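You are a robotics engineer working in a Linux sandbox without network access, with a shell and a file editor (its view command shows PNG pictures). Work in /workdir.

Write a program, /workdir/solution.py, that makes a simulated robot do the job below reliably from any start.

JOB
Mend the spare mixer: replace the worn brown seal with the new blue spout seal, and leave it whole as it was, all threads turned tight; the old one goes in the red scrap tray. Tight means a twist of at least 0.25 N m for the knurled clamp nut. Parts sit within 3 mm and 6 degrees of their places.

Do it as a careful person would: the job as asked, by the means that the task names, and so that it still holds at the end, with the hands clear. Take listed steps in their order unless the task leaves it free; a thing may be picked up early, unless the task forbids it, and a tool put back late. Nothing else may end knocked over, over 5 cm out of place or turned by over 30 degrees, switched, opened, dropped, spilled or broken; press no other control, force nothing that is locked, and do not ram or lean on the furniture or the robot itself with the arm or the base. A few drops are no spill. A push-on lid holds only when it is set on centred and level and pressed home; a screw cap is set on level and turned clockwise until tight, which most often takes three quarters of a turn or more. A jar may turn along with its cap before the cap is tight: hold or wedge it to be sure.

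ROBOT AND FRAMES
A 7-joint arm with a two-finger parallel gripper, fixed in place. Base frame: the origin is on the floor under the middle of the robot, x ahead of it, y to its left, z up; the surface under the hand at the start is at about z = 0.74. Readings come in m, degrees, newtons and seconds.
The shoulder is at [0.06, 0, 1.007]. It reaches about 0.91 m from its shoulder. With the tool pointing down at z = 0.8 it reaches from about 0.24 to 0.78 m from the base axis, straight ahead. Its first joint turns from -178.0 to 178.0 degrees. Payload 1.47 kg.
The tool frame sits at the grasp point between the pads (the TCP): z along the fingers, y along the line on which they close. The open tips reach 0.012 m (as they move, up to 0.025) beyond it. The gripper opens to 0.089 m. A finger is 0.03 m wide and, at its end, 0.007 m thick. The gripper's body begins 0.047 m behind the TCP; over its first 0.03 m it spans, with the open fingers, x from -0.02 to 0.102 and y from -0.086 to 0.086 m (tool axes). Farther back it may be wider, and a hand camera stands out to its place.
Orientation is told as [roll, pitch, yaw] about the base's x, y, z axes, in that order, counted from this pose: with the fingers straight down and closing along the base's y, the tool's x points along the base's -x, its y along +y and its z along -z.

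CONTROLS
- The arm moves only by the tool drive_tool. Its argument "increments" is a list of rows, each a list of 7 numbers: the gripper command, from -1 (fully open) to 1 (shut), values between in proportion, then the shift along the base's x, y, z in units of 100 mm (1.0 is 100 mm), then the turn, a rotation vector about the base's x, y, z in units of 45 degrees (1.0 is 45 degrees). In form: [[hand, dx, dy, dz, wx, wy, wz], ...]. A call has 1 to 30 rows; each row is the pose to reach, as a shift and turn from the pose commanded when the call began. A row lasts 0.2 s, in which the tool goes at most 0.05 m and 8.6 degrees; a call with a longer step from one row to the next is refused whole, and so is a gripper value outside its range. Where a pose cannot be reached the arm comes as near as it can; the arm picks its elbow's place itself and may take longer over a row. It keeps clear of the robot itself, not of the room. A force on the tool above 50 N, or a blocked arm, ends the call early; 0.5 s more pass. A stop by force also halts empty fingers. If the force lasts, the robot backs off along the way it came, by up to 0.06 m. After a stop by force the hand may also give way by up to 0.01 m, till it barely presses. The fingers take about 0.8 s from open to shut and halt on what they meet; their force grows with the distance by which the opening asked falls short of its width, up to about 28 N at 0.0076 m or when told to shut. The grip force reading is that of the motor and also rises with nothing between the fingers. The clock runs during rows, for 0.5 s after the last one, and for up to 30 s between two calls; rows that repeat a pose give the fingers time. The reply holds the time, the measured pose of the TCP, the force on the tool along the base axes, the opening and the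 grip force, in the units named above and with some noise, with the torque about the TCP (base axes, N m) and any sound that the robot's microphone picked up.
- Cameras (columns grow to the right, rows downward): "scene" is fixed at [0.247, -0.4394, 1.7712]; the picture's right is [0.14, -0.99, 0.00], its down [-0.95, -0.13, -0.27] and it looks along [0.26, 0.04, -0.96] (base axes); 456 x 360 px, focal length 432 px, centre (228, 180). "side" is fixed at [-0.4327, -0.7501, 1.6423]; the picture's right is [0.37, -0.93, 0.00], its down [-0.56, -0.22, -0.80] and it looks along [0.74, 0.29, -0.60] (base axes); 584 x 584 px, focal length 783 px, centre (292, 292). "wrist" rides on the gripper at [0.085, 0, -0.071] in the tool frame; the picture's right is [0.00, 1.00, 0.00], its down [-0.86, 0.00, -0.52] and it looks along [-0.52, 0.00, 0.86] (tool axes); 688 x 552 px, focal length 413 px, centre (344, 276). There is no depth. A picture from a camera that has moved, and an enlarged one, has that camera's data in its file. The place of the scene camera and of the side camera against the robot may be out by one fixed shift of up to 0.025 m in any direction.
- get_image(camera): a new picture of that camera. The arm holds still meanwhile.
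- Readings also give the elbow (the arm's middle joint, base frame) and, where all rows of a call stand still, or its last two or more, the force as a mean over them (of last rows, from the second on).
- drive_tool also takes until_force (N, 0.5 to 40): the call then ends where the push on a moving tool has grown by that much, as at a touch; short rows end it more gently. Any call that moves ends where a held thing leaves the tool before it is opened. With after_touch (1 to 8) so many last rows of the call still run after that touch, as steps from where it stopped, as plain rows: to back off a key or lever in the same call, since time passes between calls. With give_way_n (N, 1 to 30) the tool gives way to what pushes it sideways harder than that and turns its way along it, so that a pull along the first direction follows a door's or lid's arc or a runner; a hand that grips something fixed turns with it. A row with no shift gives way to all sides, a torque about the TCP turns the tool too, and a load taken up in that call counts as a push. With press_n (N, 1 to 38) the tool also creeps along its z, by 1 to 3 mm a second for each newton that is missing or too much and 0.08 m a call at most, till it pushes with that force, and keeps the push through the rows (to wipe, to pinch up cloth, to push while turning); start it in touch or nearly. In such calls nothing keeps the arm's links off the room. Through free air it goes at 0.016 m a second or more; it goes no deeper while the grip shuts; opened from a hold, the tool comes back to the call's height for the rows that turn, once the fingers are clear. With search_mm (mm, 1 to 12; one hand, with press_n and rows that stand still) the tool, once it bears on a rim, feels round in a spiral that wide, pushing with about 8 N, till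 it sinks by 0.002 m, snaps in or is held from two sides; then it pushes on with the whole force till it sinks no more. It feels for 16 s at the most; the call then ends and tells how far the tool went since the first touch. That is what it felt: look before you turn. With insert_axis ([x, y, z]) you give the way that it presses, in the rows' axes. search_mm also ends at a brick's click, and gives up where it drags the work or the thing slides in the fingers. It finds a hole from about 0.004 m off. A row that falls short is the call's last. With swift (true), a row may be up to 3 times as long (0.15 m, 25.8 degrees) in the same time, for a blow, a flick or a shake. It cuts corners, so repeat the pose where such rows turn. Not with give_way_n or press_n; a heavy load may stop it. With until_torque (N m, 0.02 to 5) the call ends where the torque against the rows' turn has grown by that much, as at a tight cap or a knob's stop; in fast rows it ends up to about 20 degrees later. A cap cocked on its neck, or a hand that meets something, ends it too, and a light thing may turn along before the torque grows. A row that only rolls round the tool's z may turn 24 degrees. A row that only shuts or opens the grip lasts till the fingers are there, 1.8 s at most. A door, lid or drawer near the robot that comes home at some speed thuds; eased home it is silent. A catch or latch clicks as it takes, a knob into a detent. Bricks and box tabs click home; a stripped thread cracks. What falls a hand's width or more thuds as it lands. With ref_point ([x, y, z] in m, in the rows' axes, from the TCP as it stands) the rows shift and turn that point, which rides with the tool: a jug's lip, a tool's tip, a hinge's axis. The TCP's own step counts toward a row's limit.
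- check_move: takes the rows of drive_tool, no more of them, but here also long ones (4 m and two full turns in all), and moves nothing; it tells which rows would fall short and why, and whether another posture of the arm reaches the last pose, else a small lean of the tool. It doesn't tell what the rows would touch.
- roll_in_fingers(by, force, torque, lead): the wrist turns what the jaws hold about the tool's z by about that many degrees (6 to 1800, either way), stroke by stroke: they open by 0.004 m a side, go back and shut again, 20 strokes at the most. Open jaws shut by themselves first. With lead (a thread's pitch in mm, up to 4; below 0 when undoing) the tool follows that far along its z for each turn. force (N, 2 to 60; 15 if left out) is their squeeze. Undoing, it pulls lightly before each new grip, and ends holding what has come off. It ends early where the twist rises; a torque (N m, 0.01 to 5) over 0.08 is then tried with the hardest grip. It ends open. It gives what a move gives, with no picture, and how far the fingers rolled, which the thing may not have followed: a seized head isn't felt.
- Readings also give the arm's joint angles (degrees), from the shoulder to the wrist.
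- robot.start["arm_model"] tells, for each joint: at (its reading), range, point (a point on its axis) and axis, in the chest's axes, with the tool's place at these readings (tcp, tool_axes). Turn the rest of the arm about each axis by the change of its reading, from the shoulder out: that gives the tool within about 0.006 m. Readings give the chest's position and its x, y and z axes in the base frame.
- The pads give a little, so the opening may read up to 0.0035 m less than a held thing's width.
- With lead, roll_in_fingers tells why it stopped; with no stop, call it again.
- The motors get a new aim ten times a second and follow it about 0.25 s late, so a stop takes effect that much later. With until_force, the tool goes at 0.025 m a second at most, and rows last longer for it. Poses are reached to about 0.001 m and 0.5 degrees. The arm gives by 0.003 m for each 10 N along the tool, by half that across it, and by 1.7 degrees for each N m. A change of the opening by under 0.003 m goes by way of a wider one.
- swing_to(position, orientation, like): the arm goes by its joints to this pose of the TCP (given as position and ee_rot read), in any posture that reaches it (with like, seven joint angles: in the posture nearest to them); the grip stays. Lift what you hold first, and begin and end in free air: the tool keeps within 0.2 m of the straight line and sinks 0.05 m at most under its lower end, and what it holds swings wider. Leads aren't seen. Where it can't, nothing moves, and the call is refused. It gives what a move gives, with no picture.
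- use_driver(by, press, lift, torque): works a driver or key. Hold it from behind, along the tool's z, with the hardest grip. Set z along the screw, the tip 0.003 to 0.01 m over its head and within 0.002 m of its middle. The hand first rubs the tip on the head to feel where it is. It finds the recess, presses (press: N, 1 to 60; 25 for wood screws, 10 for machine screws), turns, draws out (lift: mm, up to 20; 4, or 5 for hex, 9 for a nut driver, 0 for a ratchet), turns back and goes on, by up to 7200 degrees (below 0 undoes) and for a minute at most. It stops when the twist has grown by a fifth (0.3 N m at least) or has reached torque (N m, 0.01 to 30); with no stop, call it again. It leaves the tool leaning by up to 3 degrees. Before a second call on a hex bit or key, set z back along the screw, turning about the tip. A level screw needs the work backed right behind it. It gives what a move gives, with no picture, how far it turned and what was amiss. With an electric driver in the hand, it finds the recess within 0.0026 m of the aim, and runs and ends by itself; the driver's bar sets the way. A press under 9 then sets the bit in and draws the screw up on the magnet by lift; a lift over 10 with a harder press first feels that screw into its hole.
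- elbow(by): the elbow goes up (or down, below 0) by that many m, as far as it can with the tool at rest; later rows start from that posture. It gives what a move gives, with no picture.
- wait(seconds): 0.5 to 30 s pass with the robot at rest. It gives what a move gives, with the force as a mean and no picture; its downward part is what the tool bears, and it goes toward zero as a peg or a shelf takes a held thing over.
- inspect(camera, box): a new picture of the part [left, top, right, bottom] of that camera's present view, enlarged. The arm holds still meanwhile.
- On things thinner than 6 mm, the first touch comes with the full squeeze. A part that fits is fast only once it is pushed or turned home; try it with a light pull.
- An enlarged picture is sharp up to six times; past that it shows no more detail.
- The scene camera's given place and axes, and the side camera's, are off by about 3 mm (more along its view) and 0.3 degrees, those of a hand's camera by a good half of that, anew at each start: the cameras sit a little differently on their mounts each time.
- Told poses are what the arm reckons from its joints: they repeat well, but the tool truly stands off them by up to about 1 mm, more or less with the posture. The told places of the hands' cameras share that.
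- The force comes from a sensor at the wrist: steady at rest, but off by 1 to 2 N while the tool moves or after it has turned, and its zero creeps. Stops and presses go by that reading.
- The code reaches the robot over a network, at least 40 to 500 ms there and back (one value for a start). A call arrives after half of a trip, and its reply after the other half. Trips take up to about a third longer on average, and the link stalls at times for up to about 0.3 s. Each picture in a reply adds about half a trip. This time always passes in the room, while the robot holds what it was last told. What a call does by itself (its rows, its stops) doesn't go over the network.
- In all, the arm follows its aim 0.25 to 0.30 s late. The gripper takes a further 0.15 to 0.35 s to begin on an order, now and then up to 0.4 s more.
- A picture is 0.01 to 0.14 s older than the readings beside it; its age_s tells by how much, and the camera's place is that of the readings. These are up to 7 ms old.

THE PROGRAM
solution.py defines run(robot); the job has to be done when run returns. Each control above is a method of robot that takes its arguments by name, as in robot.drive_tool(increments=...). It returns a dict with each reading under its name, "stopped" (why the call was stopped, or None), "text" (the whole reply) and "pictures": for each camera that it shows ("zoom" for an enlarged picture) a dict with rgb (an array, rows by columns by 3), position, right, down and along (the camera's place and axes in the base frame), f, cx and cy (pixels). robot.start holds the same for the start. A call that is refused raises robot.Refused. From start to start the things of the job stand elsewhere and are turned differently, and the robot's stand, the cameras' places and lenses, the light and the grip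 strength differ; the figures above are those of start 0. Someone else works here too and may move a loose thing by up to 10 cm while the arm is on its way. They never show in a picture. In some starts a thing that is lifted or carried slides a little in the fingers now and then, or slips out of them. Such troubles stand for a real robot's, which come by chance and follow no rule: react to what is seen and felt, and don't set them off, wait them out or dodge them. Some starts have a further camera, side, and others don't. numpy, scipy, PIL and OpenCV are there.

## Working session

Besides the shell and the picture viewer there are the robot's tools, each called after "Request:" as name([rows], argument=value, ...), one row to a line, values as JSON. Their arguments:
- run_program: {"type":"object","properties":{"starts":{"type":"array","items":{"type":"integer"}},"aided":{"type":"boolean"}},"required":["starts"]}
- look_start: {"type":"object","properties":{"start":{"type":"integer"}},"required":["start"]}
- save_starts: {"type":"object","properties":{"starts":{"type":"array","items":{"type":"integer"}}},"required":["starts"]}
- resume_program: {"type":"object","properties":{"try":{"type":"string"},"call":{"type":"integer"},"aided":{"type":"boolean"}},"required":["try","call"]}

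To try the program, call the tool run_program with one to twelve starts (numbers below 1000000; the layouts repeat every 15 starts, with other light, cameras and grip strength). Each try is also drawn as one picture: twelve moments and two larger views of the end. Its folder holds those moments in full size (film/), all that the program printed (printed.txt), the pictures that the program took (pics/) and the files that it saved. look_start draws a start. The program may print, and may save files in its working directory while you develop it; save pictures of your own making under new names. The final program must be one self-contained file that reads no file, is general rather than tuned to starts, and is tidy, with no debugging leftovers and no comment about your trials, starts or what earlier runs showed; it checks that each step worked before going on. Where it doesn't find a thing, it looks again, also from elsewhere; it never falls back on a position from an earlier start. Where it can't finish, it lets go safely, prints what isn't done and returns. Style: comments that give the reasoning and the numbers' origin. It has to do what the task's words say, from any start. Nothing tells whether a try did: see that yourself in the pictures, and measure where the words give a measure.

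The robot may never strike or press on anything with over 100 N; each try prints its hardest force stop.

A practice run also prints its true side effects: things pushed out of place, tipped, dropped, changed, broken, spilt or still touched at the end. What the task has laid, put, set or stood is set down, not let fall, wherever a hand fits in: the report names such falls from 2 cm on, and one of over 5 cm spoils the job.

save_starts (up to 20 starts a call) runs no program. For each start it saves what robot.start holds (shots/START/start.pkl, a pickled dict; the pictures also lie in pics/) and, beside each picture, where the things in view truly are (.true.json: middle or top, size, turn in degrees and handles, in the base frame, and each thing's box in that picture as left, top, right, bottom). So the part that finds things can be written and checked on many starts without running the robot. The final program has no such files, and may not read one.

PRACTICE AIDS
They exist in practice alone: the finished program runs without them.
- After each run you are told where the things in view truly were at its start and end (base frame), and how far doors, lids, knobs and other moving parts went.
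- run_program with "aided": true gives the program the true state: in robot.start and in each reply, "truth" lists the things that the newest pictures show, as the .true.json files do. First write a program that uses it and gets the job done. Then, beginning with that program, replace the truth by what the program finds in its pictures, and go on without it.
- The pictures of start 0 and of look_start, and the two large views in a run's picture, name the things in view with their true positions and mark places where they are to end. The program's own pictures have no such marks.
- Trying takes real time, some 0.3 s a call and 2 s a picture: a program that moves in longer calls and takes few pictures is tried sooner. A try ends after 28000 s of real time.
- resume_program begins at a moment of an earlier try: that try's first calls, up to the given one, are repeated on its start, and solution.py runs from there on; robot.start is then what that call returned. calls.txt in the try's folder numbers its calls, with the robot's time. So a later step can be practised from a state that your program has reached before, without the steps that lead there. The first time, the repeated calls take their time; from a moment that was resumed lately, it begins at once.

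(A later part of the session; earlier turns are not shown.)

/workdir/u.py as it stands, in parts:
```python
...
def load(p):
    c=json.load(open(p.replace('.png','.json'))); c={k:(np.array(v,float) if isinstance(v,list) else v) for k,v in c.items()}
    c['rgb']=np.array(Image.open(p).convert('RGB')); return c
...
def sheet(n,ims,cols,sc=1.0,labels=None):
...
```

Request:
run_program(starts=[44,45,46,47,48,49,50,51,52,53,54,55])

```text
start 44: the program ran to its end; ended at 917 s after 376 calls; force stops 0; side effects: none; picture: runs/039_start44/film.png
truly, at the start (base frame, m): blue spout seal middle [0.252, 0.506, 0.759], turned -39.0 degrees; swivel spout middle [0.509, 0.438, 0.847], turned 45.0 degrees; slide ring middle [0.46, 0.488, 0.86], turned 45.0 degrees; knurled clamp nut middle [0.46, 0.488, 0.874], turned 45.0 degrees; dome cover middle [0.46, 0.488, 0.88], turned 45.0 degrees; mixer handle middle [0.483, 0.465, 0.911], turned 45.0 degrees; worn brown seal middle [0.46, 0.488, 0.813], turned 45.0 degrees; mixer scrap top [0.714, 0.368, 0.744], turned -45.0 degrees
truly, at the end (base frame, m): blue spout seal middle [0.46, 0.488, 0.813], turned -49.0 degrees; swivel spout middle [0.508, 0.438, 0.847], turned 44.0 degrees; slide ring middle [0.46, 0.489, 0.86], turned 42.0 degrees; mixer cartridge middle [0.46, 0.488, 0.876], turned 45.0 degrees; knurled clamp nut middle [0.46, 0.488, 0.874], turned 176.0 degrees; dome cover middle [0.46, 0.488, 0.88], turned 45.0 degrees; mixer handle middle [0.483, 0.465, 0.911], turned 46.0 degrees; worn brown seal middle [0.72, 0.37, 0.747], turned 19.0 degrees; mixer scrap top [0.715, 0.368, 0.744], turned -45.0 degrees; mixer parts board middle [0.266, 0.6, 0.762], turned -39.0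 degrees; mixer leaflet middle [0.675, 0.725, 0.873], turned -44.0 degrees; red scrap tray middle [0.715, 0.368, 0.751], turned -45.0 degrees
The mixer is whole again with the blue seal; the brown one is in the tray.

start 45: the program ran to its end; ended at 801 s after 369 calls; force stops 0; side effects: none; picture: runs/039_start45/film.png
truly, at the start (base frame, m): blue spout seal middle [0.691, -0.237, 0.759], turned -161.0 degrees; swivel spout middle [0.474, -0.474, 0.847], turned -45.0 degrees; slide ring middle [0.523, -0.425, 0.86], turned -45.0 degrees; knurled clamp nut middle [0.523, -0.424, 0.874], turned -45.0 degrees; dome cover middle [0.523, -0.424, 0.88], turned -45.0 degrees; mixer handle middle [0.5, -0.448, 0.911], turned -45.0 degrees; worn brown seal middle [0.523, -0.424, 0.813], turned -45.0 degrees; mixer scrap top [0.403, -0.679, 0.744], turned -135.0 degrees
truly, at the end (base frame, m): blue spout seal middle [0.523, -0.425, 0.813], turned 171.0 degrees; swivel spout middle [0.473, -0.473, 0.847], turned -46.0 degrees; slide ring middle [0.524, -0.425, 0.86], turned -47.0 degrees; mixer cartridge middle [0.523, -0.424, 0.876], turned -45.0 degrees; knurled clamp nut middle [0.523, -0.424, 0.874], turned 92.0 degrees; dome cover middle [0.523, -0.424, 0.88], turned -45.0 degrees; mixer handle middle [0.5, -0.448, 0.911], turned -45.0 degrees; worn brown seal middle [0.406, -0.684, 0.747], turned -67.0 degrees; mixer scrap top [0.403, -0.68, 0.744], turned -135.0 degrees; mixer parts board middle [0.763, -0.299, 0.762], turned -161.0 degrees; red scrap tray middle [0.403, -0.68, 0.751], turned -135.0 degrees; mixer leaflet middle [0.792, -0.677, 0.873], turned -129.0 degrees
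The mixer is whole again with the blue seal; the brown one is in the tray.

start 46: the program ran to its end; ended at 836 s after 379 calls; force stops 0; side effects: none; picture: runs/039_start46/film.png
truly, at the start (base frame, m): blue spout seal middle [0.154, 0.779, 0.759], turned -16.0 degrees; swivel spout middle [0.297, 0.58, 0.847], turned 45.0 degrees; slide ring middle [0.248, 0.629, 0.86], turned 45.0 degrees; dome cover middle [0.247, 0.629, 0.88], turned 45.0 degrees; mixer handle middle [0.271, 0.606, 0.911], turned 45.0 degrees; worn brown seal middle [0.248, 0.629, 0.813], turned 45.0 degrees; mixer scrap top [0.502, 0.509, 0.744], turned -45.0 degrees
truly, at the end (base frame, m): blue spout seal middle [0.248, 0.63, 0.813], turned -21.0 degrees; swivel spout middle [0.297, 0.58, 0.847], turned 45.0 degrees; slide ring middle [0.248, 0.63, 0.86], turned 44.0 degrees; mixer cartridge middle [0.247, 0.629, 0.876], turned 45.0 degrees; knurled clamp nut middle [0.247, 0.629, 0.874], turned 153.0 degrees; dome cover middle [0.247, 0.629, 0.88], turned 45.0 degrees; mixer handle middle [0.271, 0.606, 0.911], turned 45.0 degrees; worn brown seal middle [0.506, 0.514, 0.747], turned 16.0 degrees; mixer scrap top [0.503, 0.509, 0.744], turned -45.0 degrees; mixer parts board middle [0.13, 0.871, 0.762], turned -16.0 degrees; red scrap tray middle [0.503, 0.509, 0.751], turned -45.0 degrees; mixer leaflet middle [0.569, 0.833, 0.873], turned -44.0 degrees
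The mixer is whole again with the blue seal; the brown one is in the tray.

start 47: the program ran to its end; ended at 928 s after 396 calls; force stops 0; side effects: none; picture: runs/039_start47/film.png
truly, at the start (base frame, m): blue spout seal middle [0.636, 0.338, 0.759], turned -121.0 degrees; swivel spout middle [0.67, 0.05, 0.847], turned 0.0 degrees; slide ring middle [0.67, 0.119, 0.86], turned 0.0 degrees; dome cover middle [0.67, 0.12, 0.88], turned 0.0 degrees; mixer handle middle [0.67, 0.087, 0.911], turned 0.0 degrees; worn brown seal middle [0.67, 0.12, 0.813], turned 0.0 degrees; mixer scrap top [0.765, -0.145, 0.744], turned -90.0 degrees
truly, at the end (base frame, m): blue spout seal middle [0.67, 0.12, 0.813], turned -141.0 degrees; swivel spout middle [0.669, 0.05, 0.847], turned -1.0 degrees; slide ring middle [0.67, 0.121, 0.86], turned -2.0 degrees; mixer cartridge middle [0.67, 0.12, 0.876], turned 0.0 degrees; knurled clamp nut middle [0.67, 0.12, 0.874], turned 130.0 degrees; dome cover middle [0.67, 0.12, 0.881], turned -1.0 degrees; mixer handle middle [0.67, 0.087, 0.911], turned 0.0 degrees; worn brown seal middle [0.772, -0.146, 0.747], turned -21.0 degrees; mixer scrap top [0.766, -0.145, 0.744], turned -90.0 degrees; mixer parts board middle [0.731, 0.337, 0.762], turned -121.0 degrees; red scrap tray middle [0.766, -0.145, 0.751], turned -90.0 degrees; mixer leaflet middle [1.063, 0.041, 0.873], turned -90.0 degrees
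clamp nut: the fingers met something on the way down
The mixer is whole again with the blue seal; the brown one is in the tray.

start 48: the program ran to its end; ended at 914 s after 381 calls; force stops 0; side effects: none; picture: runs/039_start48/film.png
truly, at the start (base frame, m): blue spout seal middle [0.345, 0.595, 0.759], turned -11.0 degrees; swivel spout middle [0.509, 0.438, 0.847], turned 45.0 degrees; slide ring middle [0.46, 0.488, 0.86], turned 45.0 degrees; knurled clamp nut middle [0.46, 0.488, 0.874], turned 45.0 degrees; dome cover middle [0.46, 0.488, 0.88], turned 45.0 degrees; mixer handle middle [0.483, 0.465, 0.911], turned 45.0 degrees; worn brown seal middle [0.46, 0.488, 0.813], turned 45.0 degrees; mixer scrap top [0.714, 0.368, 0.744], turned -45.0 degrees
truly, at the end (base frame, m): blue spout seal middle [0.46, 0.488, 0.813], turned -27.0 degrees; swivel spout middle [0.509, 0.438, 0.847], turned 45.0 degrees; slide ring middle [0.459, 0.488, 0.86], turned 45.0 degrees; mixer cartridge middle [0.46, 0.488, 0.876], turned 45.0 degrees; knurled clamp nut middle [0.46, 0.488, 0.874], turned 180.0 degrees; dome cover middle [0.46, 0.488, 0.88], turned 45.0 degrees; mixer handle middle [0.483, 0.464, 0.911], turned 45.0 degrees; worn brown seal middle [0.719, 0.37, 0.747], turned 19.0 degrees; mixer scrap top [0.715, 0.368, 0.744], turned -45.0 degrees; mixer leaflet middle [0.7, 0.71, 0.873], turned -42.0 degrees; mixer parts board middle [0.315, 0.685, 0.762], turned -11.0 degrees; red scrap tray middle [0.715, 0.368, 0.751], turned -45.0 degrees
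The mixer is whole again with the blue seal; the brown one is in the tray.

start 49: the program ran to its end; ended at 824 s after 369 calls; force stops 0; side effects: none; picture: runs/039_start49/film.png
truly, at the start (base frame, m): blue spout seal middle [0.176, 0.66, 0.759], turned -12.0 degrees; swivel spout middle [0.368, 0.509, 0.847], turned 45.0 degrees; slide ring middle [0.319, 0.558, 0.86], turned 45.0 degrees; dome cover middle [0.318, 0.559, 0.88], turned 45.0 degrees; mixer handle middle [0.342, 0.535, 0.911], turned 45.0 degrees; worn brown seal middle [0.318, 0.559, 0.813], turned 45.0 degrees; mixer scrap top [0.573, 0.438, 0.744], turned -45.0 degrees
truly, at the end (base frame, m): blue spout seal middle [0.318, 0.558, 0.813], turned -23.0 degrees; swivel spout middle [0.368, 0.509, 0.847], turned 45.0 degrees; slide ring middle [0.318, 0.559, 0.86], turned 42.0 degrees; mixer cartridge middle [0.318, 0.559, 0.876], turned 45.0 degrees; knurled clamp nut middle [0.318, 0.559, 0.874], turned 160.0 degrees; dome cover middle [0.318, 0.559, 0.88], turned 45.0 degrees; mixer handle middle [0.342, 0.535, 0.911], turned 45.0 degrees; worn brown seal middle [0.576, 0.442, 0.747], turned 25.0 degrees; mixer scrap top [0.573, 0.439, 0.744], turned -45.0 degrees; mixer parts board middle [0.146, 0.75, 0.762], turned -12.0 degrees; mixer leaflet middle [0.623, 0.73, 0.873], turned -30.0 degrees; red scrap tray middle [0.573, 0.439, 0.751], turned -45.0 degrees
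The mixer is whole again with the blue seal; the brown one is in the tray.

start 50: the program ran to its end; ended at 823 s after 390 calls; force stops 0; side effects: none; picture: runs/039_start50/film.png
truly, at the start (base frame, m): blue spout seal middle [0.641, -0.25, 0.759], turned -163.0 degrees; swivel spout middle [0.509, -0.509, 0.847], turned -45.0 degrees; slide ring middle [0.558, -0.46, 0.86], turned -45.0 degrees; dome cover middle [0.559, -0.46, 0.88], turned -45.0 degrees; mixer handle middle [0.535, -0.483, 0.911], turned -45.0 degrees; worn brown seal middle [0.558, -0.46, 0.813], turned -45.0 degrees; mixer scrap top [0.455, -0.605, 0.744], turned 169.0 degrees
truly, at the end (base frame, m): blue spout seal middle [0.559, -0.46, 0.813], turned 168.0 degrees; swivel spout middle [0.509, -0.509, 0.847], turned -45.0 degrees; slide ring middle [0.559, -0.46, 0.86], turned -46.0 degrees; mixer cartridge middle [0.558, -0.46, 0.876], turned -45.0 degrees; knurled clamp nut middle [0.559, -0.46, 0.874], turned 86.0 degrees; dome cover middle [0.559, -0.46, 0.88], turned -45.0 degrees; mixer handle middle [0.535, -0.483, 0.911], turned -45.0 degrees; worn brown seal middle [0.458, -0.61, 0.747], turned -57.0 degrees; mixer scrap top [0.455, -0.606, 0.744], turned 169.0 degrees; red scrap tray middle [0.455, -0.606, 0.751], turned 169.0 degrees; mixer parts board middle [0.71, -0.314, 0.762], turned -163.0 degrees; mixer leaflet middle [0.898, -0.636, 0.873], turned -134.0 degrees
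The mixer is whole again with the blue seal; the brown one is in the tray.

start 51: the program ran to its end; ended at 997 s after 413 calls; force stops 0; side effects: none; picture: runs/039_start51/film.png
truly, at the start (base frame, m): blue spout seal middle [0.604, 0.617, 0.759], turned -88.0 degrees; swivel spout middle [0.57, 0.35, 0.847], turned 0.0 degrees; slide ring middle [0.57, 0.42, 0.86], turned 0.0 degrees; knurled clamp nut middle [0.57, 0.42, 0.874], turned 0.0 degrees; dome cover middle [0.57, 0.42, 0.88], turned 0.0 degrees; mixer handle middle [0.57, 0.387, 0.911], turned 0.0 degrees; worn brown seal middle [0.57, 0.42, 0.813], turned 0.0 degrees; mixer scrap top [0.609, 0.275, 0.744], turned -140.0 degrees; filter housing middle [0.575, -0.015, 0.805], turned -90.0 degrees
truly, at the end (base frame, m): blue spout seal middle [0.57, 0.42, 0.813], turned -95.0 degrees; swivel spout middle [0.57, 0.35, 0.847], turned 0.0 degrees; slide ring middle [0.57, 0.421, 0.86], turned 1.0 degrees; mixer cartridge middle [0.57, 0.42, 0.876], turned 0.0 degrees; knurled clamp nut middle [0.57, 0.42, 0.874], turned 91.0 degrees; dome cover middle [0.57, 0.42, 0.88], turned 1.0 degrees; mixer handle middle [0.57, 0.387, 0.911], turned 1.0 degrees; worn brown seal middle [0.614, 0.278, 0.747], turned -6.0 degrees; mixer scrap top [0.61, 0.275, 0.744], turned -140.0 degrees; red scrap tray middle [0.61, 0.275, 0.751], turned -140.0 degrees; mixer parts board middle [0.685, 0.668, 0.762], turned -88.0 degrees; mixer leaflet middle [0.949, 0.382, 0.873], turned -84.0 degrees
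handle: it slipped out of the fingers
The mixer is whole again with the blue seal; the brown one is in the tray.

start 52: the program ran to its end; ended at 816 s after 385 calls; force stops 0; side effects: none; picture: runs/039_start52/film.png
truly, at the start (base frame, m): blue spout seal middle [0.218, 0.591, 0.759], turned -13.0 degrees; swivel spout middle [0.439, 0.509, 0.847], turned 45.0 degrees; slide ring middle [0.389, 0.558, 0.86], turned 45.0 degrees; knurled clamp nut middle [0.389, 0.559, 0.874], turned 45.0 degrees; dome cover middle [0.389, 0.559, 0.88], turned 45.0 degrees; mixer handle middle [0.412, 0.535, 0.911], turned 45.0 degrees; worn brown seal middle [0.389, 0.559, 0.813], turned 45.0 degrees; mixer scrap top [0.518, 0.463, 0.744], turned 74.0 degrees
truly, at the end (base frame, m): blue spout seal middle [0.389, 0.559, 0.813], turned -28.0 degrees; swivel spout middle [0.438, 0.509, 0.847], turned 45.0 degrees; slide ring middle [0.388, 0.559, 0.86], turned 56.0 degrees; mixer cartridge middle [0.389, 0.559, 0.876], turned 45.0 degrees; knurled clamp nut middle [0.389, 0.559, 0.874], turned 175.0 degrees; dome cover middle [0.389, 0.559, 0.88], turned 45.0 degrees; mixer handle middle [0.412, 0.535, 0.911], turned 45.0 degrees; worn brown seal middle [0.517, 0.469, 0.747], turned 101.0 degrees; mixer scrap top [0.519, 0.464, 0.744], turned 74.0 degrees; red scrap tray middle [0.519, 0.464, 0.751], turned 74.0 degrees; mixer parts board middle [0.189, 0.681, 0.762], turned -13.0 degrees; mixer leaflet middle [0.567, 0.838, 0.873], turned -27.0 degrees
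The mixer is whole again with the blue seal; the brown one is in the tray.

start 53: the program ran to its end; ended at 798 s after 375 calls; force stops 0; side effects: none; picture: runs/039_start53/film.png
truly, at the start (base frame, m): blue spout seal middle [0.703, -0.092, 0.759], turned -109.0 degrees; swivel spout middle [0.58, -0.297, 0.847], turned -45.0 degrees; slide ring middle [0.629, -0.248, 0.86], turned -45.0 degrees; knurled clamp nut middle [0.629, -0.248, 0.874], turned -45.0 degrees; dome cover middle [0.629, -0.248, 0.88], turned -45.0 degrees; mixer handle middle [0.606, -0.271, 0.911], turned -45.0 degrees; worn brown seal middle [0.629, -0.248, 0.813], turned -45.0 degrees; mixer scrap top [0.509, -0.502, 0.744], turned -135.0 degrees
truly, at the end (base frame, m): blue spout seal middle [0.629, -0.248, 0.813], turned -119.0 degrees; swivel spout middle [0.579, -0.296, 0.847], turned -46.0 degrees; slide ring middle [0.63, -0.247, 0.86], turned -47.0 degrees; mixer cartridge middle [0.629, -0.248, 0.876], turned -45.0 degrees; knurled clamp nut middle [0.629, -0.248, 0.874], turned 64.0 degrees; dome cover middle [0.629, -0.248, 0.88], turned -46.0 degrees; mixer handle middle [0.606, -0.271, 0.911], turned -45.0 degrees; worn brown seal middle [0.514, -0.507, 0.747], turned -67.0 degrees; mixer scrap top [0.509, -0.502, 0.744], turned -135.0 degrees; mixer leaflet middle [0.826, -0.5, 0.873], turned -139.0 degrees; mixer parts board middle [0.796, -0.074, 0.762], turned -109.0 degrees; red scrap tray middle [0.509, -0.502, 0.751], turned -135.0 degrees
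The mixer is whole again with the blue seal; the brown one is in the tray.

start 54: the program ran to its end; ended at 804 s after 375 calls; force stops 0; side effects: none; picture: runs/039_start54/film.png
truly, at the start (base frame, m): blue spout seal middle [0.805, -0.108, 0.759], turned -145.0 degrees; swivel spout middle [0.58, -0.297, 0.847], turned -45.0 degrees; slide ring middle [0.629, -0.248, 0.86], turned -45.0 degrees; knurled clamp nut middle [0.629, -0.248, 0.874], turned -45.0 degrees; dome cover middle [0.629, -0.248, 0.88], turned -45.0 degrees; mixer handle middle [0.606, -0.271, 0.911], turned -45.0 degrees; worn brown seal middle [0.629, -0.248, 0.813], turned -45.0 degrees; mixer scrap top [0.551, -0.388, 0.744], turned 64.0 degrees; filter housing middle [0.325, -0.559, 0.805], turned -135.0 degrees
truly, at the end (base frame, m): blue spout seal middle [0.629, -0.248, 0.813], turned -170.0 degrees; swivel spout middle [0.579, -0.297, 0.847], turned -46.0 degrees; slide ring middle [0.63, -0.247, 0.86], turned -59.0 degrees; mixer cartridge middle [0.629, -0.248, 0.876], turned -45.0 degrees; knurled clamp nut middle [0.629, -0.248, 0.874], turned 69.0 degrees; dome cover middle [0.629, -0.248, 0.88], turned -45.0 degrees; mixer handle middle [0.606, -0.271, 0.911], turned -44.0 degrees; worn brown seal middle [0.557, -0.385, 0.747], turned 4.0 degrees; mixer scrap top [0.552, -0.388, 0.744], turned 64.0 degrees; red scrap tray middle [0.552, -0.388, 0.751], turned 64.0 degrees; mixer parts board middle [0.891, -0.148, 0.762], turned -145.0 degrees; mixer leaflet middle [0.804, -0.567, 0.873], turned -121.0 degrees
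The mixer is whole again with the blue seal; the brown one is in the tray.

start 55: the program ran to its end; ended at 929 s after 381 calls; force stops 0; side effects: none; picture: runs/039_start55/film.png
truly, at the start (base frame, m): blue spout seal middle [0.578, 0.425, 0.759], turned -114.0 degrees; swivel spout middle [0.62, 0.1, 0.847], turned 0.0 degrees; slide ring middle [0.62, 0.17, 0.86], turned 0.0 degrees; knurled clamp nut middle [0.62, 0.17, 0.874], turned 0.0 degrees; dome cover middle [0.62, 0.17, 0.88], turned 0.0 degrees; mixer handle middle [0.62, 0.137, 0.911], turned 0.0 degrees; worn brown seal middle [0.62, 0.17, 0.813], turned 0.0 degrees; mixer scrap top [0.696, 0.026, 0.744], turned -81.0 degrees; filter housing middle [0.625, -0.265, 0.805], turned -90.0 degrees; orange ceramic cartridge middle [0.625, -0.36, 0.788], turned -90.0 degrees; filter housing middle [0.715, -0.265, 0.805], turned -90.0 degrees
truly, at the end (base frame, m): blue spout seal middle [0.62, 0.17, 0.813], turned -128.0 degrees; swivel spout middle [0.619, 0.1, 0.847], turned -1.0 degrees; slide ring middle [0.62, 0.171, 0.86], turned -1.0 degrees; mixer cartridge middle [0.62, 0.17, 0.876], turned 0.0 degrees; knurled clamp nut middle [0.62, 0.17, 0.874], turned 109.0 degrees; dome cover middle [0.62, 0.17, 0.88], turned 0.0 degrees; mixer handle middle [0.62, 0.137, 0.911], turned 0.0 degrees; worn brown seal middle [0.703, 0.028, 0.747], turned -7.0 degrees; mixer scrap top [0.697, 0.027, 0.744], turned -81.0 degrees; red scrap tray middle [0.697, 0.027, 0.751], turned -81.0 degrees; mixer parts board middle [0.672, 0.436, 0.762], turned -114.0 degrees; mixer leaflet middle [0.978, 0.263, 0.873], turned -85.0 degrees
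The mixer is whole again with the blue seal; the brown one is in the tray.
```

```bash
cd /workdir; cmp solution.py sol_v6.py && echo same; ls runs/039_start47; grep -n roll_in runs/039_start47/calls.txt | cut -c1-260; for d in runs/039_start*; do echo "$d rolls $(grep -c roll_in $d/calls.txt) torque $(grep -c 'torque asked' $d/calls.txt) | $(tr '\n' ';' < $d/printed.txt | cut -c1-110)"; done; sed -n 1,4p runs/039_start47/calls.txt | cut -c1-200; ls runs/039_start47/pics | grep png | tr '\n' ' '
```

```text
same
calls.txt
film
film.png
pics
printed.txt
solution.py
329:329 779.9 s roll_in_fingers
runs/039_start44 rolls 1 torque 0 | The mixer is whole again with the blue seal; the brown one is in the tray.;
runs/039_start45 rolls 1 torque 0 | The mixer is whole again with the blue seal; the brown one is in the tray.;
runs/039_start46 rolls 1 torque 0 | The mixer is whole again with the blue seal; the brown one is in the tray.;
runs/039_start47 rolls 1 torque 0 | clamp nut: the fingers met something on the way down;The mixer is whole again with the blue seal; the brown on
runs/039_start48 rolls 2 torque 0 | The mixer is whole again with the blue seal; the brown one is in the tray.;
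runs/039_start49 rolls 1 torque 0 | The mixer is whole again with the blue seal; the brown one is in the tray.;
runs/039_start50 rolls 1 torque 0 | The mixer is whole again with the blue seal; the brown one is in the tray.;
runs/039_start51 rolls 2 torque 0 | handle: it slipped out of the fingers;The mixer is whole again with the blue seal; the brown one is in the tra
runs/039_start52 rolls 2 torque 0 | The mixer is whole again with the blue seal; the brown one is in the tray.;
runs/039_start53 rolls 1 torque 0 | The mixer is whole again with the blue seal; the brown one is in the tray.;
runs/039_start54 rolls 1 torque 0 | The mixer is whole again with the blue seal; the brown one is in the tray.;
runs/039_start55 rolls 1 torque 0 | The mixer is whole again with the blue seal; the brown one is in the tray.;
1 3.9 s swing_to
2 5.8 s drive_tool
3 7.1 s wait
4 7.5 s get_image
000_scene.png 000_side.png 000_wrist.png 005_wrist.png 009_wrist.png 014_wrist.png 018_wrist.png 022_wrist.png 026_wrist.png 030_wrist.png 034_wrist.png 048_zoom.png 068_zoom.png 133_zoom.png 151_zoom.png 170_zoom.png 180_zoom.png 192_wrist.png 196_zoom.png 206_wrist.png 209_wrist.png 221_zoom.png 237_wrist.png 240_wrist.png 251_zoom.png 266_wrist.png 269_wrist.png 280_zoom.png 301_wrist.png 304_wrist.png 316_wrist.png 319_wrist.png 322_wrist.png 333_zoom.png 381_wrist.png 385_wrist.png 389_zoom.png 392_wrist.png 403_zoom.png 417_wrist.png 421_wrist.png 431_zoom.png 446_wrist.png 
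```

View /workdir/runs/039_start47/film.png

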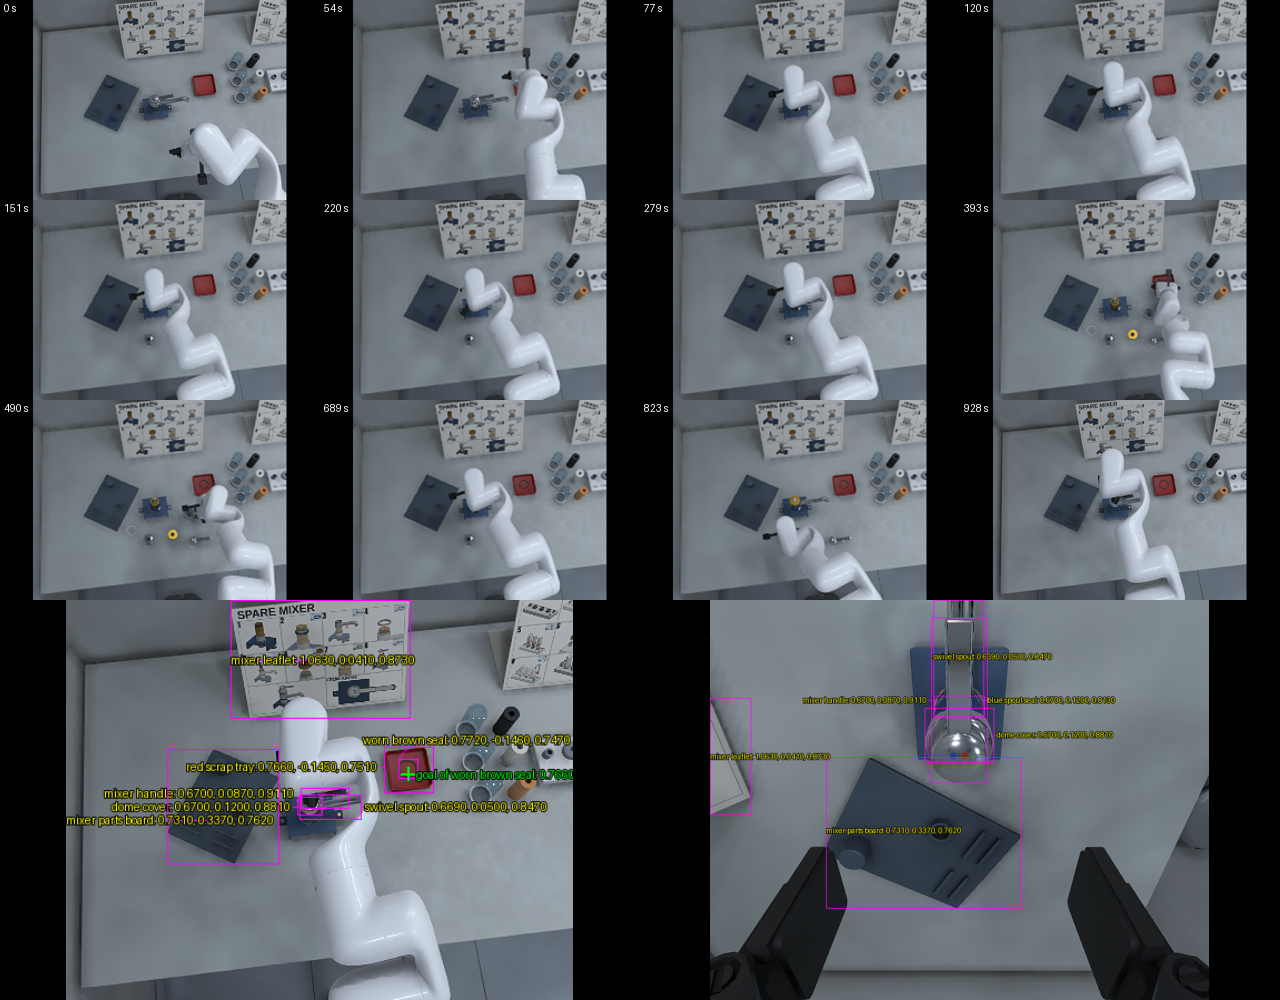

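```bash
cd /workdir && python3 -c "
from u import *
d='runs/039_start47/pics/'
fs=['301','304','319','322']
sheet('s8.png',[load(d+f+'_wrist.png')['rgb'] for f in fs],2,0.7,fs)"; cmp solution.py runs/039_start47/solution.py && echo 'solution.py is the one that ran'; grep -n -A9 'def tighten' solution.py; grep -h 'roll<' runs/037_start*/log.txt | sed -E 's/.*J\[[^]]*\]//' | cut -c1-200 | head -5
```

```text
solution.py is the one that ran
1390:    def tighten(self):
1391-        """Turn the nut in short strokes till the wrist feels the twist; a weak grip settles for less."""
1392-        arm = self.arm
1393-        tight = any("torque asked" in arm.roll(by=400, torque=twist, lead=1000 * PITCH)
1394-                    for twist in (TWIST, TWIST, TWIST, 0.33, 0.33))
1395-        arm.move(shifted(arm.aim, UP * 0.05))
1396-        if not tight:
1397-            raise Trouble("the clamp nut did not get tight")
1398-
1399-    def screw_home(self):
 ['fingers rolled: 91.0','strokes: 3','stopped: the twist at the wrist rose to the torque asked for']
 ['fingers rolled: 92.0','strokes: 3','stopped: the twist at the wrist rose to the torque asked for']
 ['fingers rolled: 103.0','strokes: 3','stopped: the twist at the wrist rose to the torque asked for']
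 ['fingers rolled: 1.0','strokes: 2','stopped: the twist at the wrist rose to the torque asked for']
 ['fingers rolled: 81.0','strokes: 3','stopped: the twist at the wrist rose to the torque asked for']
```

View /workdir/pics/s8.png

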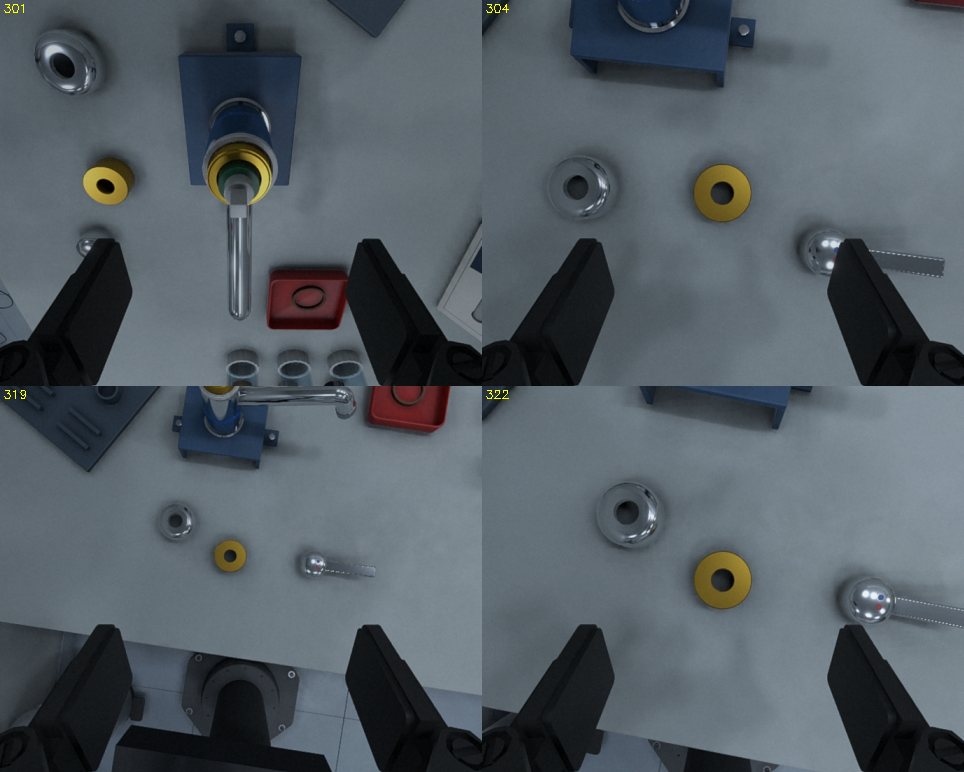

